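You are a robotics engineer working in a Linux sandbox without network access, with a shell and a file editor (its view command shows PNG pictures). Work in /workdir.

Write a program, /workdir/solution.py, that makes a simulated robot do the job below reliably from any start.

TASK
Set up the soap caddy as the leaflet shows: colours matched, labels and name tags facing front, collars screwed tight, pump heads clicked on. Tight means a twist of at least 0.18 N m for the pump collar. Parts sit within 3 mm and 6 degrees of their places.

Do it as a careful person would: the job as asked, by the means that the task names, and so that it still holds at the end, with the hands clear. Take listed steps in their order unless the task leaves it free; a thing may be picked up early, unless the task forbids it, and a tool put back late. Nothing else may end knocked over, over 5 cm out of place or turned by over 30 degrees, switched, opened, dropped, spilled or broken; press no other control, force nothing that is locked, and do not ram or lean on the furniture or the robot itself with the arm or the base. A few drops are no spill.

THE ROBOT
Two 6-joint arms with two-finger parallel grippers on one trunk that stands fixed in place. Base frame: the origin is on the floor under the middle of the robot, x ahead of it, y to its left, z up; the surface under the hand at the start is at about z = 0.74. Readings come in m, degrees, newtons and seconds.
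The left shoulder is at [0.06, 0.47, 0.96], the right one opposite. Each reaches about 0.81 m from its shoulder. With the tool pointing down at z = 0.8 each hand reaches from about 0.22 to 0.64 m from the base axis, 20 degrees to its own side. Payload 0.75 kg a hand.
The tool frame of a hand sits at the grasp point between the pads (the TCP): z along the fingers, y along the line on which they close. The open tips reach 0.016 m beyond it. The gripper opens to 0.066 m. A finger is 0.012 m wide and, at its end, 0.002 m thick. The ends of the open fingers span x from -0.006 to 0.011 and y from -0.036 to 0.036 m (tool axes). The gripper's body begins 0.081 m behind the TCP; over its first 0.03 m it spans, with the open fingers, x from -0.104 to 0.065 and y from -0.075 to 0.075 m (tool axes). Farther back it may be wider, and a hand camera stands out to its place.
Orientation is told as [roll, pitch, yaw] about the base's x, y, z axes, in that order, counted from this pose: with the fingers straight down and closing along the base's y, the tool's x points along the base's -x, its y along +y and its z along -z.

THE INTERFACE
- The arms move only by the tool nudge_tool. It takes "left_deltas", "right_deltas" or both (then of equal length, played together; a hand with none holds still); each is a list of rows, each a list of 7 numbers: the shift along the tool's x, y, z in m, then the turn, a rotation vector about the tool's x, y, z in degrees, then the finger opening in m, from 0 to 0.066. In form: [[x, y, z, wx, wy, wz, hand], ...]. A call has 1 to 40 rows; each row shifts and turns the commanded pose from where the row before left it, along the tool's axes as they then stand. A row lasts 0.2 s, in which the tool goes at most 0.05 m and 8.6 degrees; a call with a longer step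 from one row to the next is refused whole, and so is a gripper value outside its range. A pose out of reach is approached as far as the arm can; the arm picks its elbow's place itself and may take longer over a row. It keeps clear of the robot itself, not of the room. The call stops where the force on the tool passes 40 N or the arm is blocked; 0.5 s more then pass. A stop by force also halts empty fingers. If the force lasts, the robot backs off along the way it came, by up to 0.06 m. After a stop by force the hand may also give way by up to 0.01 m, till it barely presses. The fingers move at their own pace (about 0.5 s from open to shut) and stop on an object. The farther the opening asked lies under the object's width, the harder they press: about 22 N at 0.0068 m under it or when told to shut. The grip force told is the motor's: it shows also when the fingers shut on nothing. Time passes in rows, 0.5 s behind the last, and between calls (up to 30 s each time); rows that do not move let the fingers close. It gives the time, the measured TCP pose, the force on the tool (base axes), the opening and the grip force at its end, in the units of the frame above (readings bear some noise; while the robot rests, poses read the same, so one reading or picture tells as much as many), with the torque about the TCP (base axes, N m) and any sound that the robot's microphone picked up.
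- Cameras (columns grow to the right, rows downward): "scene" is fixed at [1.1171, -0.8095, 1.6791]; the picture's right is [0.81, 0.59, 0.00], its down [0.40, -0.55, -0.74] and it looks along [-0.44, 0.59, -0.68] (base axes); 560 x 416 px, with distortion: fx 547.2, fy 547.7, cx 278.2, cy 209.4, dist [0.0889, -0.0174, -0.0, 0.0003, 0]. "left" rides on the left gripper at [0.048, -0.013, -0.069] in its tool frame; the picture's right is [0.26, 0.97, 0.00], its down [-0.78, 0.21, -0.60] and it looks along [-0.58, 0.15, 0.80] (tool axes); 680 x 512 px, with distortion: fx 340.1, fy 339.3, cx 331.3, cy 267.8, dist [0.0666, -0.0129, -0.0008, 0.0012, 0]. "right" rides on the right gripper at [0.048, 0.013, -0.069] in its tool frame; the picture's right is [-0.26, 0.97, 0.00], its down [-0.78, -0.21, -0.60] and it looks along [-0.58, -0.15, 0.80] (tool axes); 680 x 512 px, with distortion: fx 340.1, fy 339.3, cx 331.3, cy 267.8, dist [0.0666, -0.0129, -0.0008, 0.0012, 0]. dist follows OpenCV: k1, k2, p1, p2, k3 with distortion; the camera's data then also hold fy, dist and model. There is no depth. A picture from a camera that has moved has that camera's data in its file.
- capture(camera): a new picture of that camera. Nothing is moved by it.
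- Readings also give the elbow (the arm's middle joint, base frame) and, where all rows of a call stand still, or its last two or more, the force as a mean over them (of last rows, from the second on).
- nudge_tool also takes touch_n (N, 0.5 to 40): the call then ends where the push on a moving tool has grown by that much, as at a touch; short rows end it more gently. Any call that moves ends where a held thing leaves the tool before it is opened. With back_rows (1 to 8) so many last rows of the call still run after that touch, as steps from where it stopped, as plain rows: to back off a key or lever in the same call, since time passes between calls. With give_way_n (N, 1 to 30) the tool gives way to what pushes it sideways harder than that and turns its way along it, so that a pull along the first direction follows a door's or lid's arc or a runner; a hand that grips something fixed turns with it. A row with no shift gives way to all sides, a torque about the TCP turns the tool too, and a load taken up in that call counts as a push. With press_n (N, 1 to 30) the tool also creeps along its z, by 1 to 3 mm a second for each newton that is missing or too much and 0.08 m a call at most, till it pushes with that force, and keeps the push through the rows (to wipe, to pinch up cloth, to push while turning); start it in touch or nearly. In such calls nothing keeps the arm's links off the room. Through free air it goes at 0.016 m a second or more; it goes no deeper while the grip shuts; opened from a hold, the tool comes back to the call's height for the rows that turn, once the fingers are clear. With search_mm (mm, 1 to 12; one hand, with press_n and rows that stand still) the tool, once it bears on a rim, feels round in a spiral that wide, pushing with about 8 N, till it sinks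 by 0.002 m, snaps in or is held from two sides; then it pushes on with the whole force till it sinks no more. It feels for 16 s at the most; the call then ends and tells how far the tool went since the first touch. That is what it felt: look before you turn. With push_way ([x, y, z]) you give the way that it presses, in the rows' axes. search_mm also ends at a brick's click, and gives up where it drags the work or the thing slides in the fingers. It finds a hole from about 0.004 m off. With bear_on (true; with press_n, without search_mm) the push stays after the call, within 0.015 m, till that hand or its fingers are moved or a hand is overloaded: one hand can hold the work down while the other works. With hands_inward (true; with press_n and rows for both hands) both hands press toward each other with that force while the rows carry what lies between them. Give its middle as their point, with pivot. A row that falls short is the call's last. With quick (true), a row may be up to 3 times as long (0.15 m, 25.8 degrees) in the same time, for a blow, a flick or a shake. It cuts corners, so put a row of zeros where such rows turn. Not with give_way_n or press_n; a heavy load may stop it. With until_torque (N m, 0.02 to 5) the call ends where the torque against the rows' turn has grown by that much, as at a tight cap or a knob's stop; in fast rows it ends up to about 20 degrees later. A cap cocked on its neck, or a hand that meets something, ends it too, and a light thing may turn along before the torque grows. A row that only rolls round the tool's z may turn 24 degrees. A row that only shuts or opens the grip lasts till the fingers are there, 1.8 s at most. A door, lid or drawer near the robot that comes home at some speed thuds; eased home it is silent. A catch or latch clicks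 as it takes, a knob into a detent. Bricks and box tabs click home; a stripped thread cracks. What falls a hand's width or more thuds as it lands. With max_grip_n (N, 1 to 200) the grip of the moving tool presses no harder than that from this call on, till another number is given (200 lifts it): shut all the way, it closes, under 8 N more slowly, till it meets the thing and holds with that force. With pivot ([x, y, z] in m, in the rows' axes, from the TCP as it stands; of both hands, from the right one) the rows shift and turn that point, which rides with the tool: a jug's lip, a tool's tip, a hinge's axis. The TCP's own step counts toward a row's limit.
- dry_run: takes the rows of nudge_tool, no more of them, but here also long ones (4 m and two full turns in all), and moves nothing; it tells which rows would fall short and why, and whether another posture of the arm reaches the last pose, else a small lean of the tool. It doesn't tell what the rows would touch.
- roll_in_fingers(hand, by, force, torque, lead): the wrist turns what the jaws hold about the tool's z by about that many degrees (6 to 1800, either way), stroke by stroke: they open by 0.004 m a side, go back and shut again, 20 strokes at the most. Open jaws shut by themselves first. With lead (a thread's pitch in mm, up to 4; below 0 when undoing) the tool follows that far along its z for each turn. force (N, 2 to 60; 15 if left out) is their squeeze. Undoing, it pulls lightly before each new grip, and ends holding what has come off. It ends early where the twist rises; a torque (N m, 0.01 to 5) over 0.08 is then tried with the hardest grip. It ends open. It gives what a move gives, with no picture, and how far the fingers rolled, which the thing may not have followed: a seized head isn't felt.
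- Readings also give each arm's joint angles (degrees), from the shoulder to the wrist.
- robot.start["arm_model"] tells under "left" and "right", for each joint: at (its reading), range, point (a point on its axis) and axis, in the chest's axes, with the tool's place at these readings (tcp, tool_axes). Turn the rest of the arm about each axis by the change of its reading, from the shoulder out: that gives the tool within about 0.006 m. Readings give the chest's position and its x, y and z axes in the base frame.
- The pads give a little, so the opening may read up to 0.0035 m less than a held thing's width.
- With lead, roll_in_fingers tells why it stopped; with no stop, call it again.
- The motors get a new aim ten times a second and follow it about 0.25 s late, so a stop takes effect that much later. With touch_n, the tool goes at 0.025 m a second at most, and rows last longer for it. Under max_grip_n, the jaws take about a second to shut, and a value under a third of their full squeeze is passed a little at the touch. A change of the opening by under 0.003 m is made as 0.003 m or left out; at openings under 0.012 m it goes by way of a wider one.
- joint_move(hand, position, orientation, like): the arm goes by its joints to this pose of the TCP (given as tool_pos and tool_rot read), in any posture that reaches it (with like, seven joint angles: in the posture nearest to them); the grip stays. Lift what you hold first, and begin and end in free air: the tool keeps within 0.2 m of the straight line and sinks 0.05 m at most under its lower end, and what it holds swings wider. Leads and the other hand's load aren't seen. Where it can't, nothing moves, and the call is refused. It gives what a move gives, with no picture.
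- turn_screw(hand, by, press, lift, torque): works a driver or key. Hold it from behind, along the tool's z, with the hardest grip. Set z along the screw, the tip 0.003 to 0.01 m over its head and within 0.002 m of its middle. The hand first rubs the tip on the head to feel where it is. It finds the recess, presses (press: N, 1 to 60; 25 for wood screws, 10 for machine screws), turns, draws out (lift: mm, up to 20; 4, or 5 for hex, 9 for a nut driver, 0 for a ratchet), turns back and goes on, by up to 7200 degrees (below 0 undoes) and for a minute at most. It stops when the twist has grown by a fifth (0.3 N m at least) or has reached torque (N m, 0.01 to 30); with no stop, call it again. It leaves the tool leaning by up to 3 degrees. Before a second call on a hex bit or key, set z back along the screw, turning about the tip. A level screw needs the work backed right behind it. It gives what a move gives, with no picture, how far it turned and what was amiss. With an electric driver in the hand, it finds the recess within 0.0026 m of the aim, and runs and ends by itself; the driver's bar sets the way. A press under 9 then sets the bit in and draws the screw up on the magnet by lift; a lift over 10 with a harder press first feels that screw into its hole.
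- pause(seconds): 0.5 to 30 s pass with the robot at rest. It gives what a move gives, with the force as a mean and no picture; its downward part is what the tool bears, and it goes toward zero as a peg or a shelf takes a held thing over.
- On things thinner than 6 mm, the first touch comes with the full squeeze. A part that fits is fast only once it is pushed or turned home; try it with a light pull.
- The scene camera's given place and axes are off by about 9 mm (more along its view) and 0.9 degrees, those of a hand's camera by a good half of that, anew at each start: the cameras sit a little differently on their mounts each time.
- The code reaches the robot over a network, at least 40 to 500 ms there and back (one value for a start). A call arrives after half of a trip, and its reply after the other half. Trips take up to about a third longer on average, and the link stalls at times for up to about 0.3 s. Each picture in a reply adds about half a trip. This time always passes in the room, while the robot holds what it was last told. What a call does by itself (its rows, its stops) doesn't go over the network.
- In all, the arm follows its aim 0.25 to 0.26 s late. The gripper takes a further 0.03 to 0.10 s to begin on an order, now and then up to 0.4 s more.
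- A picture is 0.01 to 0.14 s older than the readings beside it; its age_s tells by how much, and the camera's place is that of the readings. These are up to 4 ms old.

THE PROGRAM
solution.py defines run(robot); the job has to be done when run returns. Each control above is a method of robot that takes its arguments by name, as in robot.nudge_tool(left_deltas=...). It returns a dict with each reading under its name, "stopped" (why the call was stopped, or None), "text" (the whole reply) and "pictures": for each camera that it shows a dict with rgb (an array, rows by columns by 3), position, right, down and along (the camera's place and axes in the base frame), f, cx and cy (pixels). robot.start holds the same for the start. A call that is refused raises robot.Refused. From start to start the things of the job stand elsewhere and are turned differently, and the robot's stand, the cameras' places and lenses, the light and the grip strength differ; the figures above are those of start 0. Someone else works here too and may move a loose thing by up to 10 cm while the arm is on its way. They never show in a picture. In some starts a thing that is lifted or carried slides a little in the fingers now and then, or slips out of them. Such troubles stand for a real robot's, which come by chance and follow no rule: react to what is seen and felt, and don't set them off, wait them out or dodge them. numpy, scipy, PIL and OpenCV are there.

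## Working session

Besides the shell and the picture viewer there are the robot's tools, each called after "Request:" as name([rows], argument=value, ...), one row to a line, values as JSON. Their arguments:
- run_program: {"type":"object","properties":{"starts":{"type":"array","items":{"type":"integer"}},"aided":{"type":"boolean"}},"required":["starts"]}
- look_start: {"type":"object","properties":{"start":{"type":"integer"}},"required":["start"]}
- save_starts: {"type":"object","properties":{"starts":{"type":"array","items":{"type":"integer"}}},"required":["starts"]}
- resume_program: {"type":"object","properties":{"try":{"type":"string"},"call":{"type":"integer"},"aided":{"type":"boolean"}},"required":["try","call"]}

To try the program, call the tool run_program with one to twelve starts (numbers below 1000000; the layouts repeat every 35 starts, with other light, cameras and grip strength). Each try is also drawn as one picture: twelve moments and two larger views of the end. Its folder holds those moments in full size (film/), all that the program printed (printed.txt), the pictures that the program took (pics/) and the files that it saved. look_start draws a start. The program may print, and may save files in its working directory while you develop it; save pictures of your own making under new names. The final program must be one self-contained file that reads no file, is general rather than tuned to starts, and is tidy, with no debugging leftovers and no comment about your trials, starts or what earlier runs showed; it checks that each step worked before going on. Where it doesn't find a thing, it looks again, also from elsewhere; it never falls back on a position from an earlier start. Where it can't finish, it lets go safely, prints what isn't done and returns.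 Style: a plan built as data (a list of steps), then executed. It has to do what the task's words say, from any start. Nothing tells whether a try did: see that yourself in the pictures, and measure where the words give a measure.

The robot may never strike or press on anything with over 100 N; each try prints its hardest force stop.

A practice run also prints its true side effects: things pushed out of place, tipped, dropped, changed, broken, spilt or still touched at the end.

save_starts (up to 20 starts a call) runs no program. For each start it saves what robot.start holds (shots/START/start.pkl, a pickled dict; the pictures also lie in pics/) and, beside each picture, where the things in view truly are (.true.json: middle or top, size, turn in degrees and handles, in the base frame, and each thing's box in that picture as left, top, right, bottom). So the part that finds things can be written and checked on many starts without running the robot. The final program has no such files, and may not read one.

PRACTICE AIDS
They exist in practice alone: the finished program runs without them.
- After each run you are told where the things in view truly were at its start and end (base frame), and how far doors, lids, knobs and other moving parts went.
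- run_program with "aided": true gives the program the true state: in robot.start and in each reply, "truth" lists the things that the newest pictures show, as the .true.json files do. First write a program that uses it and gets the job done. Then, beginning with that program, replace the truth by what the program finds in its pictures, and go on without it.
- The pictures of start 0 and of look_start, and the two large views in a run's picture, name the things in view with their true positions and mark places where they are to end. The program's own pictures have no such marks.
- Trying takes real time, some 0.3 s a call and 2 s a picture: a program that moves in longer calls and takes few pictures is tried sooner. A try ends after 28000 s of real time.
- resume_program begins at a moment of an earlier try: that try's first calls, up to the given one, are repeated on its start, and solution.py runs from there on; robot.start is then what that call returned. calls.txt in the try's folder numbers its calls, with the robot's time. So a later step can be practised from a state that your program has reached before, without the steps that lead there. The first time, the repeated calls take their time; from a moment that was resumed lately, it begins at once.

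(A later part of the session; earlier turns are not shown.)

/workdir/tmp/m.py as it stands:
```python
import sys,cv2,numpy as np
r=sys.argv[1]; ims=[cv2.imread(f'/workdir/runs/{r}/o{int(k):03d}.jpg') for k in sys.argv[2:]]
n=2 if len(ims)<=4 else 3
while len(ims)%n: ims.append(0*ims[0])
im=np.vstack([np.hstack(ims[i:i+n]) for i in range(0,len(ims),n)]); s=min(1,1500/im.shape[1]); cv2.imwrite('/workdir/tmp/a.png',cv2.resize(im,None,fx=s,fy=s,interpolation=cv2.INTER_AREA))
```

```bash
cd /workdir && cat dev/x_dbg.py && cat mk.sh build.sh && cat exp/full.py && ls runs/064_start183 | head -30 && grep -a "state\|saved" runs/064_start183/log.txt | head
```

```text
import pickle, time, os, sys, traceback
np.set_printoptions(precision=2,suppress=True,linewidth=220)
D=np.degrees
import builtins
def print(*a,**k):
    with open('log.txt','a') as f: builtins.print(*a,file=f,**k)
def say(*a): print('FAILED',*a); builtins.print(*a)
def mm(x): return np.r_[x[:3],D(x[3:])]
NPIC=[0]; LOOKS=[]
def overlay(shot,things,name,k=1):
    im=shot.view.rgb.copy()
    for t in things:
        if getattr(t,'lost',False) or not shot.may_show(t): continue
        for p in shot.outline(t,spacing=5.).pixels: cv2.circle(im,tuple((p*8).astype(int)),5,(255,0,0) if getattr(t,'colour',0)!='orange' else (0,0,255),-1,cv2.LINE_AA,3)
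    NPIC[0]+=1; cv2.putText(im,f'{NPIC[0]} {name}',(5,20),0,.6,(255,255,0),2)
    cv2.imwrite(f'o{NPIC[0]:03d}.jpg',im[...,::-1],[1,92])
_note=Arm.note; LOG=[]
_aim_at=Arm.aim_at
def aim_at(self,aim): self._abs=aim.copy(); _aim_at(self,aim)
Arm.aim_at=aim_at
def save_log(): pickle.dump(LOG,open('log.pkl','wb'))
def note(self,reply):
    _note(self,reply); LOG.append((self.side,self.joints,np.array(reply[self.side+'_ft_force']),np.array(reply[self.side+'_moment']),getattr(self,'_abs',None),self.ways.copy(),str(self.held),reply['time'])); self._abs=None
    extra=[l for l in reply['text'].split('\n') if not l.startswith(('left_','right_','time','chest','right joints','left joints','stops so far'))]
    if extra: print('      !',reply['time'],extra)
Arm.note=note
def state(a): s=a.side; r=a.reply; return f"t={r['time']} F={np.array(r[s+'_ft_force'])} M={np.array(r[s+'_moment'])} w={a.width:.1f}/{r[s+'_finger_force']}"
def kit_of(truth):
    b=np.mean([t['centre'] for t in truth if t['name']=='square pump bottle'],0)*1000; p=np.mean([t['centre'] for t in truth if t['name']=='dip tube pump'],0)*1000
    d=p-b; yaw=np.arctan2(d[1],d[0])-np.arctan2(580,-22); R=spin([0,0,yaw]); o=b+R@[40,290,0]; o[2]=740
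    return pose(o,R)
def dbg_survey(cell,shots):
    for sh in shots: overlay(sh,cell.things,'survey')
_look=Cell.look
def look(cell,arm,name=None,things=None):
    name=name or sys._getframe(1).f_code.co_name
    t=time.process_time(); before=arm.frame; m=_look(cell,arm,things)
    print('   look',NPIC[0]+1,name,'tool',mm(step_between(before,arm.frame)),arm.side[0],' '.join(f'{k}:{v:.2f}' for k,v in m.items() if v<.5 or k in(arm.held,arm.other.held) or k.kind=='caddy' or (name=='survey' and k.kind in('tray','rack','leaflet'))),f'{time.process_time()-t:.1f}s')
    overlay(cell.last_shot,cell.things,name); back=inverse(arm.camera.frame)
    LOOKS.append(dict(n=NPIC[0],call=cell.robot.r_calls(),side=arm.side,width=arm.width,tool=back@arm.frame,cam=arm.camera.frame,things=[(t.kind,t.colour,back@t.frame,m.get(t),t is arm.held) for t in cell.things])); pickle.dump(LOOKS[-1],open('looks.pkl','ab')); return m
Cell.look=lambda cell,arm,things=None: look(cell,arm,sys._getframe(1).f_code.co_name,things)
def save_state(cell,name):
    r=cell.robot; cell.robot=None; cell.last_shot=None
    for a in cell.arms.values(): a.robot=None; a.reply={k:v for k,v in a.reply.items() if k!='pictures'}
    import copy
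    pickle.dump(dump(cell),open(name+'.pkl','wb')); cell.robot=r
    for a in cell.arms.values(): a.robot=r
    print('SAVED',name,'call',r.calls)
def dump(cell):
    import io
    class P(pickle.Pickler):
        def persistent_id(self,o):
            if isinstance(o,type) and globals().get(o.__name__) is o and o.__module__==Cell.__module__: return ('class',o.__name__)
            if isinstance(o,Shape):
                for k,v in SHAPES.items():
                    if v is o: return ('shape',k)
    f=io.BytesIO(); P(f).dump(cell); return f.getvalue()
def load_state(path,robot):
    import io
    class U(pickle.Unpickler):
        def persistent_load(self,p): return globals()[p[1]] if p[0]=='class' else SHAPES[p[1]]
    cell=U(io.BytesIO(pickle.load(open(path,'rb')))).load(); cell.robot=robot
    for a in cell.arms.values(): a.robot=robot; a.other=cell.arms['left' if a.side=='right' else 'right']
    return cell
class Counted:
    def __init__(s,r): s.r=r; s.calls=0; s.start=r.start; s.Refused=r.Refused
    def r_calls(s): return s.calls
    def __getattr__(s,n):
        f=getattr(s.r,n)
        def g(**k):
            r=f(**k); s.calls+=1
            if r.get('truth') and 'pictures' in r and r['pictures']: s.truth=r['truth']
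            return r
        return g
def sweep(cell,arm,T): cell.travel(arm,arm.solve(T)[0])
def rel(a,b,T=np.eye(4)): return mm(step_between(T,inverse(b.frame)@a.frame))
def see(cell,a,P,d,rise,az=None,name='see',**k):
    q=cell.viewpoint(a,np.array(P,float),d,rise,[] if az is None else [about('z',az)[:,1]],**k); cell.travel(a,q); return look(cell,a,name)
def calib(cell):
    for a,g in((cell.arms['right'],-1),(cell.arms['left'],1)):
        a.relax()
        see(cell,a,(50,g*290,10),330,70,spare=140); see(cell,a,(60,g*260,10),260,55,90,spare=140); see(cell,a,(30,g*40,30),260,55); see(cell,a,(20,g*290,30),260,60,0,spare=140)

def desc(leg,t):
    z=-(t.frame@leg.hold.tool)[:3,2]; return f"{leg.arm.side} lean {D(np.arccos(min(z[2],1))):.0f} az {D(np.arctan2(z[1],z[0]))%360:.0f} {'up' if leg.hold.tool[2,0]>0 else 'down'} w{leg.hold.width} cost {leg.cost:.2f}"
def inhand(a): return rel(a.held,a.tool,inverse(a.hold.tool))
NAME=dict(tag='name tag',bottle='square pump bottle',pump='dip tube pump',collar='pump collar',head='press-on pump head',clip='lock clip')
MID=dict(tag=(0,0,18),bottle=(0,0,59.5),pump=(0,0,71.5),collar=(0,0,8),head=(13.3,0,10.5),clip=(6.7,0,6))
def err(cell,t):
    c=[(carry(inverse(cell.K),1000*np.array(u['centre']))-carry(t.frame,MID[t.kind]),u) for u in getattr(cell.robot,'truth',[]) if u['name']==NAME[t.kind]]
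    if not c: return 'no truth'
    e,u=min(c,key=lambda x:size(x[0])); return f"truth-belief {e}"
def dbg_shot(cell,arm,shot,name,*a):
    overlay(shot,cell.things,name); print('   look',NPIC[0],name,*a)
def dbg_held(cell,arm,shots,*a):
    for sh in shots: overlay(sh,cell.things,'held')
    print('   look',NPIC[0],'held'+'2'*(len(shots)-1),*a)
def put_in(cell,t,c):
    leg=cell.fetch(t,cell.places(t.kind,c)); cell.deposit(leg.arm,leg.site)
def tr(cell,*ts):
    out=[]
    for t in ts:
        c=[carry(inverse(cell.K),1000*np.array(u['centre'])) for u in cell.robot.truth if u['name']==NAME[t.kind]]
        out.append(f"{t.kind} {min(c,key=lambda x:size(x-carry(t.frame,MID[t.kind]))).round(1) if c else None}")
    return ' '.join(out)
def yaws(cell,arm,force=False):
    if not YAWS or not cell.robot.start.get('truth') or not any(t.parent for t in cell.all('clip')): return ''
    old=cell.robot.truth; cell.robot.capture(camera='scene'); out=[]; T=cell.robot.truth; cell.robot.truth=old
    P=[(carry(inverse(cell.K),1000*np.array(u['centre'])),u) for u in T]; B=[(p,u) for p,u in P if u['name']==NAME['bottle']]
    for p,u in sorted(P,key=lambda x:(x[1]['name'],x[0][1])):
        if u['name'] in (NAME['clip'],NAME['head']) and p[2]>70 and B:
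            q,v=min(B,key=lambda b:abs(b[0][1]-p[1])); k='clip' if 'clip' in u['name'] else 'head'; a=u['yaw']-90-yaw_of(cell.K)
            d=p-about('z',a)@MID[k]-q; out.append(f"{k[0]}({d[0]:.0f},{d[1]:.0f},{u['yaw']-v['yaw']:.0f}d)")
    return 'TRUE '+' '.join(out)
YAWS=True
Thing.failed_holds=[]

def fine(cell,b):
    if not YAWS or not cell.robot.start.get('truth'): return ''
    old=cell.robot.truth; cell.robot.capture(camera='scene'); T=cell.robot.truth; cell.robot.truth=old
    P=[(carry(inverse(cell.K),1000*np.array(u['centre'])),u) for u in T]; B=[(p,u) for p,u in P if u['name']==NAME['bottle']]
    if not B: return ''
    q,v=min(B,key=lambda x:size((x[0]-b.frame[:3,3])[:2])); out=[f"FINE B({q[0]:.1f},{q[1]:.1f} t{v['tilt']})"]
    for k in ('clip','head'):
        for p,u in P:
            if u['name']==NAME[k] and size((p-q)[:2])<35:
                d=p-about('z',u['yaw']-90-yaw_of(cell.K))@MID[k]-q+(0,0,59.5); out.append(f"{k[0]}({d[0]:.1f},{d[1]:.1f},{d[2]:.0f} y{u['yaw']-v['yaw']:.0f} t{u['tilt']})")
    return ' '.join(out).replace(' t0','')
#!/bin/bash
# mk.sh [run_folder step] : dev build, optionally resuming before a step of an earlier run; LAST=n stops after a step
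cd /workdir
if [ -n "$1" ]; then c=$(grep -a "^SAVED s$2 " runs/$1/log.txt | awk '{print $4}'); r="('/workdir/runs/$1/s$2.pkl',$2,$c)"; echo "resume $1 call $c"; else r=None; fi
(echo "RESUME=$r; LAST=${LAST:-99}; $EXTRA"; cat exp/full.py) > tmp/cur.py; ./build.sh tmp/cur.py
#!/bin/bash
# build.sh [experiment file]
cd /workdir
if [ -n "$1" ]; then cat dev/[a-w]_*.py dev/x_dbg.py $1 > solution.py; else cat dev/[a-w]_*.py > solution.py; fi
python3 -m py_compile solution.py
_attempt=Job.attempt
def attempt(cell,step):
    k=PLAN.index(step)
    print('STEP',k,step.text,'call',cell.robot.calls,'t',max(a.reply['time'] for a in cell.arms.values()),'cpu',round(time.process_time()))
    trouble=_attempt(cell,step)
    if not trouble: save_state(cell,f's{k+1}')
    return trouble
Job.attempt=attempt
def run(robot):
    robot=Counted(robot); first=0
    if RESUME:
        first,robot.calls=RESUME[1:]; cell=load_state(RESUME[0],robot)
    else:
        cell=Job(robot,find_kit(robot.start['pictures']['scene']))
        cell.K=kit_of(robot.start['truth']) if 'truth' in robot.start else np.eye(4)
    robot.truth=robot.start.get('truth',[])
    cell.work(PLAN[first:LAST+1])
    print('DONE','call',robot.calls,'t',max(a.reply['time'] for a in cell.arms.values()),'cpu',round(time.process_time()))
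calls.txt
film
film.png
h.pkl
log.txt
looks.pkl
o001.jpg
o002.jpg
o003.jpg
o004.jpg
o005.jpg
o006.jpg
o007.jpg
o008.jpg
o009.jpg
o010.jpg
o011.jpg
o012.jpg
o013.jpg
o014.jpg
o015.jpg
o016.jpg
o017.jpg
o018.jpg
o019.jpg
o020.jpg
o021.jpg
o022.jpg
o023.jpg
o024.jpg
```

```bash
cd /workdir && cut -c1-220 runs/064_start206/log.txt | head -90
```

```text
   look 1 survey tool [12.4   7.26  1.96  1.28  1.05 -1.05] r tray:0.94 leaflet:0.94 0.4s
   look 2 survey tool [-2.57  0.3  -1.55 -0.23  0.45 -0.05] r tray:0.70 0.1s
   look 3 survey tool [ 0.43  1.15  0.73  0.34 -0.19 -0.09] r tray:0.77 leaflet:0.65 0.1s
      hit caddy 0.23 0.14 [  25.37 -429.55   -0.  ] 14
      hit caddy 0.2 0.08 [  56.25 -430.5    -0.  ] -4
      hit caddy 0.21 0.11 [ 123.23 -290.27    4.  ] 1
      hit caddy 0.2 0.12 [ 123.18 -294.25    4.  ] 2
      hit teal bottle 0.52 0.77 [ -40.37 -289.61    4.  ] 8
      hit teal bottle 0.48 0.76 [ -40.36 -289.69    4.  ] 8
      hit teal bottle 0.47 0.77 [ -40.31 -289.6     4.  ] 8
      hit teal bottle 0.46 0.76 [ -40.31 -289.69    4.  ] 8
      print teal bottle [0.   0.   0.01 0.  ]
      hit orange bottle 0.6 0.87 [ -40.4  -204.62    4.  ] -5
      hit orange bottle 0.49 0.87 [ -40.33 -204.61    4.  ] -5
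      hit orange bottle 0.29 0.87 [ -40.32 -204.47    4.  ] -5
      hit orange bottle 0.25 0.19 [   5.8  -342.73    4.  ] -1
      print orange bottle [0. 0. 0. 0.]
      hit purple bottle 0.32 0.09 [  -0.39 -376.43    4.  ] -16
      hit purple bottle 0.32 0.09 [  10.75 -380.56    4.  ] -43
      hit purple bottle 0.23 0.08 [   4.03 -267.94    4.  ] 3
      hit purple bottle 0.23 0.76 [ -40.36 -374.96    4.01] 3
      print purple bottle [0. 0. 0. 0.]
      hit teal tag 0.68 0.83 [  54.8  -205.      3.99] -1
      hit teal tag 0.55 0.01 [   0.04 -303.51    4.  ] 3
      hit teal tag 0.51 0.83 [  54.85 -204.9     3.99] 0
      hit teal tag 0.47 0.28 [ 115.79 -370.79    4.  ] -80
      print teal tag [0. 0.]
      hit orange tag 0.65 0.84 [  55.36 -374.85    4.  ] 0
      hit orange tag 0.59 0.85 [  55.53 -375.08    4.  ] -1
      hit orange tag 0.46 0.57 [ -14.94 -197.44    4.  ] 1
      hit orange tag 0.43 0.21 [  23.01 -403.65    4.  ] -89
      print orange tag [0. 0.]
      hit purple tag 0.68 0.87 [  55.26 -290.16    4.  ] 0
      hit purple tag 0.68 0.86 [  55.26 -290.11    4.  ] 0
      hit purple tag 0.58 0.0 [   0.5 -435.5    0. ] -15
      hit purple tag 0.42 0.44 [ 145.07 -206.94    4.  ] -68
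      print purple tag [ 0. -0.]
      hit teal clip 0.68 0.85 [ 130.74 -375.27    4.  ] 0
      hit teal clip 0.56 0.85 [ 130.83 -375.36    4.  ] 0
      hit teal clip 0.52 0.44 [ 149.68 -383.39    4.  ] 134
      hit teal clip 0.46 0.0 [  -2.5 -321.5    4. ] 75
      hit orange clip 0.49 0.87 [ 131.22 -289.72    4.  ] 0
      hit orange clip 0.47 0.87 [ 131.3  -289.77    4.  ] 0
      hit orange clip 0.4 0.09 [  68.17 -381.84    4.  ] -119
      hit orange clip 0.39 0.37 [ 149.76 -297.68    4.  ] 133
      hit purple clip 0.62 0.92 [ 131.01 -204.63    4.  ] 0
      hit purple clip 0.52 0.0 [  -5.5 -414.5    4. ] 90
      hit purple clip 0.45 0.47 [ 149.47 -197.39    4.  ] -137
      hit purple clip 0.43 0.33 [ 149.01 -213.18    4.  ] 131
      hit head 0.53 0.0 [ -20.5 -321.5    4. ] 135
      hit head 0.45 0.26 [  69.85 -434.      0.  ] -129
      hit head 0.45 0.27 [ 175.57 -408.18    4.  ] -164
      hit head 0.44 0.32 [  41.47 -274.68    4.  ] -75
      hit head 0.54 0.13 [  18.25 -289.25    4.  ] 29
      hit head 0.53 0.14 [  17.7  -288.97    4.  ] -26
      hit head 0.43 0.27 [ 178.12 -206.53    4.  ] -76
      hit head 0.42 0.23 [  63.96 -276.05    4.  ] -115
      hit head 0.52 0.34 [  45.98 -361.03    4.  ] -77
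      hit head 0.44 0.0 [ -32.5 -168.5    4. ] -75
      hit head 0.44 0.19 [ 182.9  -172.05    4.  ] 170
      hit head 0.42 0.15 [ -73.87 -209.04    4.  ] 138
      hit collar 0.57 0.0 [  -5.5 -411.5    4. ] 0
      hit collar 0.57 0.0 [ -23.5 -321.5    4. ] 0
      hit collar 0.5 0.3 [  -6.99 -180.6     4.  ] 0
      hit collar 0.46 0.3 [  65.27 -436.43   -0.  ] 0
      hit collar 0.65 0.09 [  22.24 -292.08    4.  ] 0
      hit collar 0.62 0.13 [  25.99 -289.9     4.  ] 0
      hit collar 0.59 0.23 [ 114.31 -372.      4.  ] 0
      hit collar 0.58 0.22 [  65.17 -195.59    4.  ] 0
      hit collar 0.63 0.1 [ -70.76 -205.71    4.  ] 0
      hit collar 0.54 0.18 [ -78.3  -200.99    4.  ] 0
      hit collar 0.48 0.25 [  48.74 -172.98    4.  ] 0
      hit collar 0.47 0.0 [ -86.5 -345.5    4. ] 0
   look 7 survey tool [-25.9   -5.39  22.99  -1.16   5.06  -2.91] l tray:0.38 rack:0.74 pump:0.19 pump:0.21 pump:0.43 1.1s
   look 8 survey tool [-0.3  -4.24  0.72 -0.61 -2.15 -0.42] l tray:0.65 rack:0.25 pump:0.28 pump:0.17 pump:0.19 0.6s
   look 9 survey tool [0. 0. 0. 0. 0. 0.] l tray:0.05 rack:0.28 leaflet:0.21 pump:0.27 pump:0.39 0.3s
      hit head 0.7 0.66 [ 91.68 377.2    4.  ] -2
      hit head 0.69 0.64 [ 90.81 376.49   4.  ] -2
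      hit head 0.59 0.52 [ 87.17 196.29   4.  ] 13
      hit head 0.57 0.47 [ 90.22 288.16   4.  ] -13
      hit head 0.63 0.43 [103.57 277.79   4.  ] -8
      hit head 0.63 0.28 [104.78 181.72   4.  ] 14
      hit head 0.5 0.36 [103.08 368.78   4.  ] 9
      hit head 0.47 0.22 [172.45 144.87  -0.  ] -160
      hit head 0.57 0.51 [ 77.8  153.74   4.  ] 14
      hit head 0.52 0.27 [108.58 255.49   4.  ] 145
      hit head 0.47 0.3 [-12.97 135.75   0.  ] -25
      hit head 0.45 0.37 [150.48 126.48  -0.  ] -159
      hit head 0.59 0.52 [ 90.96 196.15   4.  ] 13
      hit head 0.55 0.4 [ 92.37 287.03   4.  ] -11
```

```bash
cd /workdir && grep -av "      hit\|      print" runs/064_start206/log.txt | cut -c1-200 | head -80; cd tmp && python3 m.py 064_start206 7 8 9 10 11 12
```

```text
   look 1 survey tool [12.4   7.26  1.96  1.28  1.05 -1.05] r tray:0.94 leaflet:0.94 0.4s
   look 2 survey tool [-2.57  0.3  -1.55 -0.23  0.45 -0.05] r tray:0.70 0.1s
   look 3 survey tool [ 0.43  1.15  0.73  0.34 -0.19 -0.09] r tray:0.77 leaflet:0.65 0.1s
   look 7 survey tool [-25.9   -5.39  22.99  -1.16   5.06  -2.91] l tray:0.38 rack:0.74 pump:0.19 pump:0.21 pump:0.43 1.1s
   look 8 survey tool [-0.3  -4.24  0.72 -0.61 -2.15 -0.42] l tray:0.65 rack:0.25 pump:0.28 pump:0.17 pump:0.19 0.6s
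   look 9 survey tool [0. 0. 0. 0. 0. 0.] l tray:0.05 rack:0.28 leaflet:0.21 pump:0.27 pump:0.39 0.3s
   look 13 survey tool [ 5.83  4.49  0.25  0.66 -0.98  0.89] l tray:0.25 tray:1.00 teal tag:0.03 purple tag:0.00 orange bottle:0.04 leaflet:0.02 orange clip:0.02 purple clip:0.04 collar:0.19 0.3s
   look 14 survey tool [-7.01 -3.85 -5.15 -0.52  1.31 -0.36] l tray:0.20 tray:1.00 teal tag:0.03 leaflet:0.00 orange clip:0.03 purple clip:0.03 0.2s
   look 15 survey tool [ 1.39  2.52 -1.3   0.38 -0.46  0.44] l tray:0.29 tray:1.00 teal tag:0.00 orange bottle:0.19 leaflet:0.07 collar:0.06 0.2s
   look 19 survey tool [-0.37  0.14  0.05 -0.18 -0.1  -0.05] r tray:1.00 0.2s
   look 20 survey tool [-0.5   0.37 -0.17 -0.01 -0.05 -0.01] r tray:1.00 0.1s
   look 21 survey tool [-0.97 -1.73 -0.31  0.13 -0.36 -0.01] r tray:1.00 0.1s
   look 25 survey tool [ 0.09  1.07 -1.47 -0.36  0.04 -0.06] r tray:1.00 tray:0.78 caddy:0.41 0.2s
   look 26 survey tool [-0.27  0.14  1.06 -0.09 -0.28  0.24] r tray:1.00 caddy:0.86 0.1s
   look 27 survey tool [ 1.43 -0.13  0.12  0.08  0.24 -0.09] r tray:1.00 tray:0.96 caddy:0.81 0.1s
   look 31 survey tool [ 2.91 -0.44  3.17 -0.77 -0.69  0.62] l tray:0.93 caddy:0.28 collar:0.17 head:0.22 0.2s
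   look 32 survey tool [ 1.01 -0.47  1.41 -0.56 -0.2   0.1 ] l tray:0.98 caddy:0.37 0.1s
   look 33 survey tool [0. 0. 0. 0. 0. 0.] l tray:0.40 tray:0.26 caddy:0.21 teal tag:0.01 purple clip:0.04 0.2s
   look 37 survey tool [ 0.42  1.93 -0.33 -0.15  0.13  0.35] l tray:0.48 collar:0.35 collar:0.00 collar:0.35 pump:0.00 0.2s
   look 38 survey tool [-0.86  0.61 -2.48  0.06  0.22  0.01] l tray:0.39 collar:0.33 0.1s
   look 39 survey tool [ 1.15  1.49  1.95 -0.71 -0.23  0.38] l tray:0.52 caddy:0.15 collar:0.35 0.2s
   look 43 survey tool [-0.44 -0.47  0.84 -0.13  0.05  0.01] r tray:0.98 tray:0.91 caddy:0.86 leaflet:0.96 0.2s
   look 44 survey tool [-0.3   0.36 -0.28 -0.01 -0.12 -0.02] r tray:0.99 leaflet:1.00 0.1s
   look 45 survey tool [ 0.41 -0.38 -0.13 -0.05  0.01  0.05] r tray:1.00 0.1s
   look 49 survey tool [ 1.03 -0.9   0.31  0.02  0.03 -0.16] r tray:0.98 leaflet:0.99 caddy:0.93 0.2s
   look 50 survey tool [-0.2  -0.56 -0.31  0.03  0.02 -0.03] r tray:0.99 leaflet:1.00 caddy:0.87 0.2s
   look 51 survey tool [ 0.26 -0.29  0.27  0.01 -0.04 -0.07] r tray:0.85 tray:0.62 leaflet:0.98 caddy:0.87 0.2s
   look 55 survey tool [12.94  3.55 -3.98  1.34  0.81 -0.27] l tray:0.51 tray:0.96 leaflet:0.96 rack:0.07 caddy:0.81 teal bottle:0.48 collar:0.14 pump:0.48 pump:0.39 pump:0.46 head:0.40 0.5s
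   look 56 survey tool [ 3.14  0.4  -3.6  -0.08  0.23  0.29] l tray:0.51 leaflet:0.26 rack:0.16 pump:0.38 caddy:0.62 head:0.05 collar:0.24 head:0.07 0.5s
   look 57 survey tool [ 0.98  6.8  -3.72 -0.    0.86  1.2 ] l tray:0.35 tray:0.37 leaflet:0.80 rack:0.06 pump:0.16 pump:0.11 caddy:0.86 collar:0.08 0.4s
   review collar
   look 61 locate tool [ 1.45  2.52 -1.5   0.79 -0.54 -0.28] l leaflet:0.00 rack:0.35 caddy:0.44 head:0.16 collar:0.11 collar:0.15 collar:0.05 0.4s
   look 62 locate tool [ 2.71  3.05  1.75  0.98 -0.55 -0.8 ] l leaflet:0.00 rack:0.25 pump:0.40 pump:0.33 caddy:0.13 collar:0.04 collar:0.08 collar:0.11 0.4s
   look 63 survey tool [ 3.74  0.42 -2.61 -0.02 -0.73 -0.5 ] l tray:0.61 leaflet:0.99 rack:0.14 pump:0.28 pump:0.45 pump:0.31 caddy:0.83 head:0.20 collar:0.15 collar:0.08 head:0.12 0.5s
   look 64 survey tool [-1.33  0.15 -0.51 -0.02  0.36  0.11] l tray:0.39 leaflet:0.32 rack:0.12 pump:0.26 pump:0.01 pump:0.11 caddy:0.21 head:0.29 head:0.40 0.6s
   look 65 survey tool [-0.15  2.18 -3.26  0.8   0.21  0.01] l tray:0.98 leaflet:0.35 rack:0.08 pump:0.20 pump:0.20 caddy:0.36 head:0.30 collar:0.12 collar:0.17 0.3s
   spots [ 14.18  10.69   9.     7.04   8.09  17.49  13.54 108.39  20.7 ]
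   caddy miss [-69.79  12.27   0.02  -0.15   0.16   1.45] 115.2
   look 69 sighted tool [ 6.89 -0.31  2.47 -1.33  0.46 -0.04] l caddy:0.69 orange bottle:0.27 0.2s
   drag left lean 42 az 117 down w0.0 cost 3.34 [ 0.  0. 34.] [-6.21 -0.    0.  ] [-38.54   5.28   0.  ] predicted [31.36 -7.14  0.    0.    0.   -3.27]
   look 70 locate tool [ 5.12 -0.53 -0.84 -1.3  -0.91 -0.35] l caddy:0.89 1.1s
   caddy miss [-46.37   7.69  -0.02  -0.02   0.04   0.07] 17.6
   look 71 sighted tool [ 1.3  -1.46  1.86 -0.24  0.4   0.23] l caddy:0.91 0.1s
   drag left lean 42 az 87 down w0.0 cost 2.14 [ 0.  7. 34.] [-11.43  -0.     0.  ] [-46.38   7.59   0.  ] predicted [-0.   -1.66  0.    0.    0.   -2.69]
   look 72 locate tool [-1.3   0.4  -2.15 -0.03  0.   -0.13] l caddy:0.84 0.9s
   caddy miss [-9.62 -2.45 -0.03  0.03 -0.01 -2.9 ] 8.0
   review head
   look 73 locate tool [ 1.67 -4.4  -0.1  -0.61 -0.34 -0.35] l head:0.14 collar:0.11 0.3s
   review collar
   look 74 locate tool [ 1.58  0.63 -0.62  0.11 -0.39 -0.13] l leaflet:0.28 rack:0.14 pump:0.09 pump:0.15 pump:0.19 caddy:0.44 collar:0.13 collar:0.12 0.6s
   look 75 locate tool [-0.13  0.03 -0.7  -0.2  -0.24  0.12] l rack:0.37 pump:0.24 collar:0.15 collar:0.20 0.3s
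      spout 8 [-27. -26. -26. -25. -24. -24. -21. -19. -21. -18. -13. -13. -17. -19. -22. -23. -22.]
   look 76 survey tool [ 0.75 -1.19 -1.79 -0.34 -0.03 -0.32] l tray:0.78 leaflet:0.68 rack:0.10 pump:0.15 pump:0.28 pump:0.17 caddy:0.03 head:0.22 collar:0.16 0.5s
   look 77 survey tool [ 0.46 -0.83  0.07 -0.24 -0.15  0.09] l tray:0.57 leaflet:0.81 rack:0.28 pump:0.33 pump:0.32 collar:0.10 0.3s
   look 78 survey tool [-0.6  -0.24 -1.62 -0.11  0.1  -0.08] l tray:0.99 rack:0.06 pump:0.30 pump:0.15 head:0.14 collar:0.17 0.4s
   review collar
   look 82 locate tool [-0.36 -0.8  -1.06 -0.04  0.06 -0.2 ] l tray:0.50 leaflet:0.20 rack:0.10 pump:0.38 pump:0.20 pump:0.18 caddy:0.29 head:0.20 collar:0.06 0.4s
   look 83 locate tool [-0.43 -0.94 -0.94 -0.2   0.06 -0.21] l tray:0.39 leaflet:0.00 rack:0.44 pump:0.19 pump:0.17 pump:0.07 head:0.14 collar:0.09 0.6s
   look 84 survey tool [ 1.76 -1.16 -1.47 -0.48  0.04 -0.73] l tray:0.51 leaflet:0.48 rack:0.02 pump:0.15 pump:0.33 caddy:0.34 head:0.29 0.5s
   look 85 survey tool [ 1.   -1.2  -0.56 -0.3  -0.13 -0.31] l tray:0.28 leaflet:0.05 rack:0.17 pump:0.19 pump:0.15 pump:0.15 caddy:0.10 head:0.14 0.5s
      spout -8 [ 6.  7.  9. 13. 16. 16. 16. 12.  8.  9.  8. 10.  8.  7.  8.  7.  8.]
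   look 86 survey tool [ 7.14 -0.88 -0.91 -0.22 -1.62 -0.06] l tray:0.38 tray:0.96 leaflet:0.88 rack:0.32 pump:0.35 pump:0.44 pump:0.00 caddy:0.77 head:0.32 collar:0.25 collar:0.28 0.8s
== teal bottle right lean 30 az 248 up w23.4 cost 0.51 [-40.04 -52.18   8.04] passes 0
   look 90 sighted tool [ 0.34  0.17  0.32  0.06 -0.02 -0.03] r  0.1s
   look 91 sighted tool [ 0.3  -0.06  0.76  0.11 -0.05 -0.06] r  0.2s
   look 92 grasp tool [ 0.57  0.13  0.56  0.09 -0.06 -0.05] r  0.1s
   look 93 held [np.float64(0.77), np.float64(0.73), np.float64(0.7), np.float64(0.75)] [-1.44 -1.1  -0.52  0.46 -1.04  0.21]
   look 95 held2 [np.float64(0.59), np.float64(0.66), np.float64(0.62), np.float64(0.69)] [ 0.54  0.82 -2.53  0.2  -0.09 -1.9 ]
   look 96 line_up tool [ 0.11  0.1   0.04  0.01 -0.06  0.02] r tray:0.20 caddy:0.89 teal bottle:0.51 0.2s
      own [-2.18 -0.45 35.   -0.29  0.08  0.49] [ 0.36  1.07 -2.57  0.38 -0.21 -2.42] truth-belief [ 3.53  1.16 -1.51]
   look 97 line_up tool [-0.11  0.23 -0.24 -0.05  0.12 -0.04] l caddy:0.90 teal bottle:0.78 0.2s
      obs [-2.43 -0.69 34.35 -0.61  0.44 -0.06] [-0.31  0.98 -2.23  0.15 -0.59 -1.88] truth-belief [ 3.52  1.13 -0.84]
      lean [ 0.58 -2.39 18.76  1.63  1.49 -0.41]
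   look 99 held2 [np.float64(0.6), np.float64(0.55), np.float64(0.51), np.float64(0.57)] [-0.93  1.08 -2.12  0.32 -1.   -2.24]
      home [-0.03 -1.37  0.76 -0.32  0.34  0.11] t=407.6 F=[-3.1 -3.3  7. ] M=[ 0.01 -0.33 -0.17] w=22.1/22.6 truth-belief [ 4.06  0.83 -0.23]
   look 100 sighted tool [-0.21  0.17  0.08  0.02  0.08  0.04] r tray:0.42 caddy:0.88 0.3s
   seated [-0.13  0.17 -0.02 -0.02 -0.01  0.24] truth-belief [ 3.35  0.42 -0.42] 149 
== pump left lean 43 az 74 down w13.2 cost 1.22 [-39.38 -52.37  15.42] passes 0
   look 101 sighted tool [ 2.05 -0.26 -0.07  0.04 -0.21  0.45] l rack:0.37 pump:0.32 caddy:0.84 0.3s
TROUBLE pump : the pump is not where it was 151
```

```bash
cd /workdir && cat dev/h_cell.py dev/i_find.py
```

```text
# ---------------------------------------------------------------------- the table and what is on it

PARKED = joints_for(pose((330, 0, 110), TOOL_DOWN))[0]


class Thing(Body):
    """A part of the kit. It is lost while its place is not known, and missed by pictures that should show it."""

    def __init__(self, belief, kind, local, doubt, colour=None):
        super().__init__(belief, None, local, doubt, SHAPES[kind], TONES.get(colour or kind))
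        self.kind, self.colour, self.missed, self.failed_holds = kind, colour, 0, []
        self.lost = self.is_fast = self.is_faint = False
        self.last_site = self.next_site = None

    def __str__(self):
        return f"{self.colour} {self.kind}" if self.colour else self.kind


def flat(shift, turn):
    """The doubt of something that stands on a level surface."""
    return spread((shift, shift, 0.05), (0.05, 0.05, turn))


def ground(x, y):
    """The height of the surface at a spot."""
    return TRAY_FLOOR * (np.abs(TRAYS - (x, y)) < TRAY_HALF).all(1).any()


def spots(xs, ys):
    return [upright(x, y, ground(x, y)) for x in xs for y in ys]


class Cell:
    """The robot, the kit, and looking at the kit."""

    def __init__(self, robot, kit):
        """kit: the pose of the world's frame in the robot's base frame, roughly."""
        self.robot, self.belief = robot, Belief()
        self.stand = Body(self.belief, None, inverse(kit), spread(0, 0))
        self.stand.loosen(spread((14, 14, 3), (0.2, 0.2, 0.9)), kit[:3, 3])
        self.arms = {side: Arm(robot, self.belief, self.stand, side) for side in SIGN}
        for side, arm in self.arms.items():
            arm.other = self.arms["left" if side == "right" else "right"]
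        self.things = [Thing(self.belief, kind, frame, spread(*doubt)) for kind, frame, doubt in FIXTURES]
        for kind, colour in LOOSE_PARTS:
            self.things.append(Thing(self.belief, kind, np.eye(4), spread(0, 0), colour))
            self.things[-1].lost = True
        self.caddy, = self.all("caddy")

    def all(self, kind, colour=None):
        return [thing for thing in self.things if thing.kind == kind and colour in (None, thing.colour)]

    def holder_of(self, thing):
        return next((arm for arm in self.arms.values() if arm.held is thing), None)

    def shot(self, arm):
        view = View(self.robot.capture(camera=arm.side)["pictures"][arm.side])
        return Shot(view, arm.camera, [(arm.tool, 1.0), (arm.other.tool, 2.0), (arm.other.palm, 4.0)], self.things)

    def fit(self, shot, things):
        """Fit things to a picture, first those whose places are well known, then the others one by one.
        Returns how well each that should show there matches; a bottle is also borne out by what sits on it."""
        doubts = {thing: thing.doubt_against(thing.parent) for thing in things
                  if thing.kind != "holder" and not thing.lost and shot.may_show(thing) and len(shot.outline(thing)) >= 12}
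        known = [thing for thing in doubts if doubts[thing] < 1.3]
        matches = self.fit_together(shot, known, 0.6 if known and known[0].doubt_against(shot.camera) > 6 else 0.45)
        for thing in sorted(doubts, key=doubts.get):
            if thing not in matches and (doubts[thing] < 3 or shot.share_shown(thing) > 0.55):
                matches.update(self.fit_together(shot, [thing], 0.45 if doubts[thing] < 3 else 0.65))
        for thing in matches:
            if thing.kind == "head" and self.turn_spout(shot, thing):
                matches.update(self.fit_together(shot, [thing], 0.0))
        for thing, match in list(matches.items()):
            if thing.parent in matches and thing.parent is not self.caddy:
                matches[thing.parent] = max(matches[thing.parent], match)
        for thing, match in matches.items():
            if match > 0.5:
                thing.missed = 0
            elif match < 0.3 and (thing.kind, thing.colour) in LOOSE_PARTS and shot.share_shown(thing) > 0.6:
                thing.missed += 1
        return matches

    def fit_together(self, shot, things, least):
        kept, matches = self.belief.keep(), {}
        while things:
            matches.update(settle(self.belief, shot, things))
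            worst = min(matches[thing] for thing in things)
            if worst > least:
                break
            self.belief.restore(kept)
            things = [thing for thing in things if matches[thing] > min(least, worst + 0.15)]
        return matches

    def turn_spout(self, shot, head):
        """A head matches fairly well however it is turned: turn it if it matches clearly better so."""
        local, scores = head.local, {}
        for turn in range(-32, 33, 4):
            head.local = local @ upright(0, 0, 0, turn)
            outline = shot.outline(head)
            scores[turn] = (outline.match(2.5) - 0.5) * len(outline)
        turn = max(scores, key=scores.get)
        is_turned = abs(turn) > 4 and scores[turn] > scores[0] + 8
        head.local = local @ upright(0, 0, 0, turn * is_turned)
        if is_turned:
            print('      spout', turn, np.array(list(scores.values())).round())
            axis = np.r_[0, 0, 0, np.radians(3) * local[:3, 2]]
            head.loosen(np.outer(axis, axis))
        return is_turned

    def look(self, arm, things=None):
        self.last_shot = self.shot(arm)
        return self.fit(self.last_shot, self.things if things is None else things)

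    def room(self, arm=None, without=(), later=()):
        """What is in an arm's way: the things, and the other arm where it is and will later be."""
        things = [thing for thing in self.things if thing not in without
                  and not any(thing.rides_on(each.tool) for each in self.arms.values())]
        if arm is None:
            return Room(things)
        balls = arm.other.balls(np.array([arm.other.joints, *later])).reshape(-1, 4)
        tips = np.r_[carry(arm.other.frame, FINGERTIP), 25]
        return Room(things, np.vstack([balls[balls[:, 3] > 7], tips]) + [0, 0, 0, 8])

    def travel(self, arm, joints, later=()):
        """Take an arm to joint angles by a clear route. The other arm makes way if it stands in that
        route, or where the arm will be later."""
        room = self.room(arm)
        is_free = Room([], room.balls).gaps(arm.balls(np.array([joints, *later]))).min() > 10
        path = route(arm, room, joints) if is_free or arm.other.held else None
        if path is None and not arm.other.held:
            self.park(arm.other)
            path = route(arm, self.room(arm), joints)
        if path is None:
            raise Trouble(f"no clear route for the {arm.side} arm")
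        arm.fly(path)

    def park(self, arm):
        path = route(arm, self.room(arm), PARKED)
        if path is None:
            raise Trouble(f"the {arm.side} arm cannot get out of the way")
        arm.fly(path)

    def viewpoint(self, arm, point, distance, rise, across=(), later=(), spare=15.0):
        """Joint angles from which an arm's camera sees a point, as near as may be to a distance and an
        angle of rise, and square to the lines in across; None if there are none. spare: how near the
        point the line of sight may pass through things."""
        grid = np.array(list(itertools.product(distance * np.array([0.8, 1, 1.25, 1.6]), range(10, 90, 11),
                                               range(0, 360, 20), range(0, 360, 45))))
        far, up, around, roll = grid.T
        axes = Rotation.from_euler("ZYZ", np.c_[around, -90 - up, roll], degrees=True).as_matrix() @ about("x", -8)
        back = np.c_[np.cos(np.radians(around)), np.sin(np.radians(around)), np.tan(np.radians(up))]
        cameras = np.tile(np.eye(4), (len(grid), 1, 1))
        cameras[:, :3, :3], cameras[:, :3, 3] = axes, point + far[:, None] * unit(back)
        joints, costs = arm.solve(cameras @ inverse(arm.camera.local))
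        costs += 6 * np.log(far / distance) ** 2 + ((up - rise) / 20) ** 2 + 0.15 * ((joints - arm.joints) ** 2).sum(1)
        costs += 5 * sum((unit(back) @ unit(line)) ** 2 for line in across)
        order = np.argsort(costs)[:np.isfinite(costs).sum()]
        room, screens = self.room(arm, later=later), self.room(arm, [thing for thing in self.things if thing.lost], later)
        for batch in np.array_split(order, len(order) // 60 + 1) if len(order) else ():
            sight = point + np.linspace(spare, far[batch] - 20, 20).T[..., None] * unit(back[batch])[:, None]
            clear = (room.gaps(arm.balls(joints[batch]), 100.0) > arm.berth + 1) & \
                (screens.gaps(np.concatenate([sight, np.zeros(sight.shape[:2] + (1,))], -1)) > 0)
            if clear.any():
                return joints[batch[clear.argmax()]]
        return None


# ---------------------------------------------------------------------- finding things

TABLE_HEIGHT, DOUBTFUL = 740.0, 2
SCANNED_YAWS = {"caddy": range(-60, 61, 6), "bottle": range(-45, 45, 15), "tag": range(-90, 90, 15),
                "clip": range(0, 360, 15), "head": range(0, 360, 15), "collar": [0], "pump": []}
LOOKOUTS = [(50, -290), (50, 290), (30, 0)] + [(x, y) for x in (180, -40) for y in (-400, -140, 140, 400)]
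Print = namedtuple("Print", "x half_width heights plain_heights contrast faces")
PRINTED = {"bottle": Print(25.0, 12, (49, 88), (40, 96), 0.22, 4), "tag": Print(2.0, 15, (26, 28), (21, 33), 0.12, 2)}


class NotFound(Exception):
    """Something was searched for in vain."""


def square(half, pitch):
    """Points on a level grid about the origin."""
    line = np.arange(pitch / 2 - half, half, pitch)
    return np.stack(np.meshgrid(line, line, [0.0]), -1).reshape(-1, 3)


def scan(shot, body, centre, offsets, yaws, blur=2.0):
    """Try an upright body at offsets from a centre. Returns the best share of its outline on edges, and the pose."""
    best = (0.0, None)
    for yaw in yaws:
        outline = shot.whole_outline(body, upright(*centre, yaw), max(body.shape.radius / 8, 4))
        if len(outline) > 5:
            pixels = shot.view.project(outline.seen + (offsets @ shot.camera.frame[:3, :3])[:, None])
            scores = outline.scores(pixels, blur) / len(outline)
            if scores.max() > best[0]:
                best = (scores.max(), upright(*(centre + offsets[scores.argmax()]), yaw))
    return best


def find_kit(picture):
    """The pose of the kit in the robot's base frame, from its two trays in the scene's picture; or None."""
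    belief, view = Belief(), View(picture)
    shot = Shot(view, Body(belief, None, view.stated, spread(6, 0.6)))
    shape = Shape([[carry(frame, ring) for ring in SHAPES["tray"].solids[0]] for kind, frame, _ in FIXTURES[:2]])
    trays = Body(belief, None, np.eye(4), flat(40, 3), shape, TONES["tray"])
    trays.local = scan(shot, trays, np.array([520, 0, TABLE_HEIGHT]), square(260, 6.5), range(-15, 16, 3))[1]
    adjust(belief, shot, [trays], (4, 3, 2, 1.4, 1))
    return trays.frame if shot.outline(trays).match() > 0.4 else None


def print_contrast(shot, thing, frame):
    """How much brighter the front face is where its print belongs than where it is plain; 0 if not in view."""
    x, half, *strips, _, _ = PRINTED[thing.kind]
    frame = inverse(shot.camera.frame) @ frame
    points = carry(frame, [[(x, y, z) for y in np.linspace(-half, half, 15) for z in heights] for heights in strips])
    pixels = shot.view.project(points)
    clear = (shot.view.shows(pixels) & unscreened(points.reshape(-1, 3), shot.screens(thing)).reshape(2, -1)).all(0)
    if clear.mean() < 0.5 or unit(points[0, 0]) @ frame[:3, 0] > -0.2:
        return 0.0
    return np.subtract(*sample(shot.view.tones, pixels)[:, clear, 0].mean(1))


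class Finder(Cell):
    """Finding where things stand."""

    @property
    def missing(self):
        return [thing for thing in self.things if thing.lost and thing.kind != "holder"]

    def nearest_arm(self, point):
        """The arm to look at a point with: a free one if there is one."""
        return min(self.arms.values(), key=lambda arm: size(arm.shoulder.frame[:3, 3] - point) + 1e3 * bool(arm.held))

    def locate(self, thing, across=()):
        """Look at a thing from one side after another, ever less sure of its place; then search for it.
        The first look is square to the lines in across."""
        middle = carry(thing.frame, thing.shape.middle)
        arm = self.nearest_arm(middle)
        for attempt, arm in enumerate((arm, arm, arm.other)):
            joints = self.viewpoint(arm, middle, 130 + thing.shape.radius, 60, across, spare=thing.shape.radius)
            if joints is not None and not arm.held:
                arm.opening = OPEN
                self.travel(arm, joints)
                if self.look(arm).get(thing, 0) > (0.45 if thing.parent else 0.6):
                    return
                across = [middle - arm.camera.frame[:3, 3]]
                thing.loosen(flat(3 * (attempt + 1), 4 * (attempt + 1)))
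        thing.lost, thing.missed = True, 0
        self.find_lost(middle[:2])

    def review(self):
        """Make sure of the things that pictures have cast doubt on. One that has not moved just shows faintly."""
        for thing in self.things:
            if thing.missed >= DOUBTFUL and not thing.lost and not self.holder_of(thing):
                print('   review', thing)
                before = thing.frame
                self.locate(thing)
                thing.is_faint = size(step_between(before, thing.frame)[:3]) < 2
        self.find_lost()

    def find_lost(self, near=None):
        """Search the table, from a spot on if one is given, till nothing is missing."""
        for spot in LOOKOUTS if near is None else [near] + sorted(LOOKOUTS, key=lambda spot: size(spot - near)):
            if self.missing:
                self.survey(spot)
        if self.missing:
            raise NotFound("not found: " + ", ".join(map(str, self.missing)))

    def survey(self, spot):
        """Look at a spot of the table from several sides, and seek the lost things in these pictures."""
        point, shots = np.r_[spot, 15.0], []
        arm = self.nearest_arm(point)
        try:
            for distance, rise, across in ((330, 70, []), (260, 55, [(0, 1, 0)]), (260, 60, [(1, 0, 0)])):
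                joints = self.viewpoint(arm, point, distance, rise, across, spare=140)
                if joints is not None:
                    arm.opening = 0.0 if arm.held else OPEN
                    self.travel(arm, joints)
                    self.look(arm)
                    shots.append(self.last_shot.frozen())
            absent = set()
            for thing in self.missing:
                if str(thing) not in absent and not self.seek(thing, point, shots):
                    absent.add(str(thing))
            dbg_survey(self, shots)
        finally:
            if shots:
                self.belief.drop_from(shots[0].camera)

    def seek(self, thing, point, shots):
        """Scan pictures for a thing about a point, and test the likeliest poses in all of them."""
        room = self.room(without=self.missing + self.all("holder"))
        kept, best = self.belief.keep(), (0.6, None)
        for shot in shots:
            hits = []
            for centre in point + square(180, 90):
                centre[2], offsets = ground(*centre[:2]), square(45, 3)
                offsets = offsets[room.gaps(np.c_[centre + offsets + 19 * UP, np.full(len(offsets), 8)][:, None]) > 0]
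                if len(offsets) and (centre - shot.camera.frame[:3, 3]) @ shot.camera.frame[:3, 2] > 120:
                    hits.append(scan(shot, thing, centre, offsets, SCANNED_YAWS[thing.kind]))
            for score, frame in sorted(hits, key=lambda hit: -hit[0])[:4]:
                if score > 0.2:
                    match = self.test(thing, frame, shots)
                    print('      hit', thing, round(score, 2), round(match, 2), thing.frame[:3, 3], round(yaw_of(thing.frame)))
                    if match > best[0]:
                        best = (match, self.belief.keep())
                    self.belief.restore(kept)
            if best[0] > 0.75:
                break
        if best[1]:
            self.belief.restore(best[1])
            thing.loosen(flat(1.5, 2))
            if thing.kind in PRINTED:
                self.face_front(thing, shots)
        return not thing.lost

    def test(self, thing, frame, shots):
        """Put a thing at a pose, fit it to the pictures that show it, and tell how well they bear it out."""
        frame[2, 3] = ground(*frame[:2, 3])
        thing.put(None, frame, flat(3, 6))
        thing.lost = False
        shots = [shot for shot in shots if shot.may_show(thing) and shot.share_shown(thing) > 0.5]
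        for shot in shots:
            self.fit_together(shot, [thing], 0.0)
        outlines = [shot.outline(thing) for shot in shots]
        return sum(outline.match() * len(outline) for outline in outlines) / (sum(map(len, outlines)) + 8)

    def face_front(self, thing, shots):
        """Of a thing's like faces, make that one its front which has the print."""
        mark = PRINTED[thing.kind]
        frames = [thing.local @ upright(0, 0, 0, 360 * k / mark.faces) for k in range(mark.faces)]
        contrasts = [max(print_contrast(shot, thing, frame) for shot in shots) for frame in frames]
        print('      print', thing, np.array(contrasts))
        if max(contrasts) > contrasts[0] + mark.contrast:
            thing.local = frames[np.argmax(contrasts)]
```

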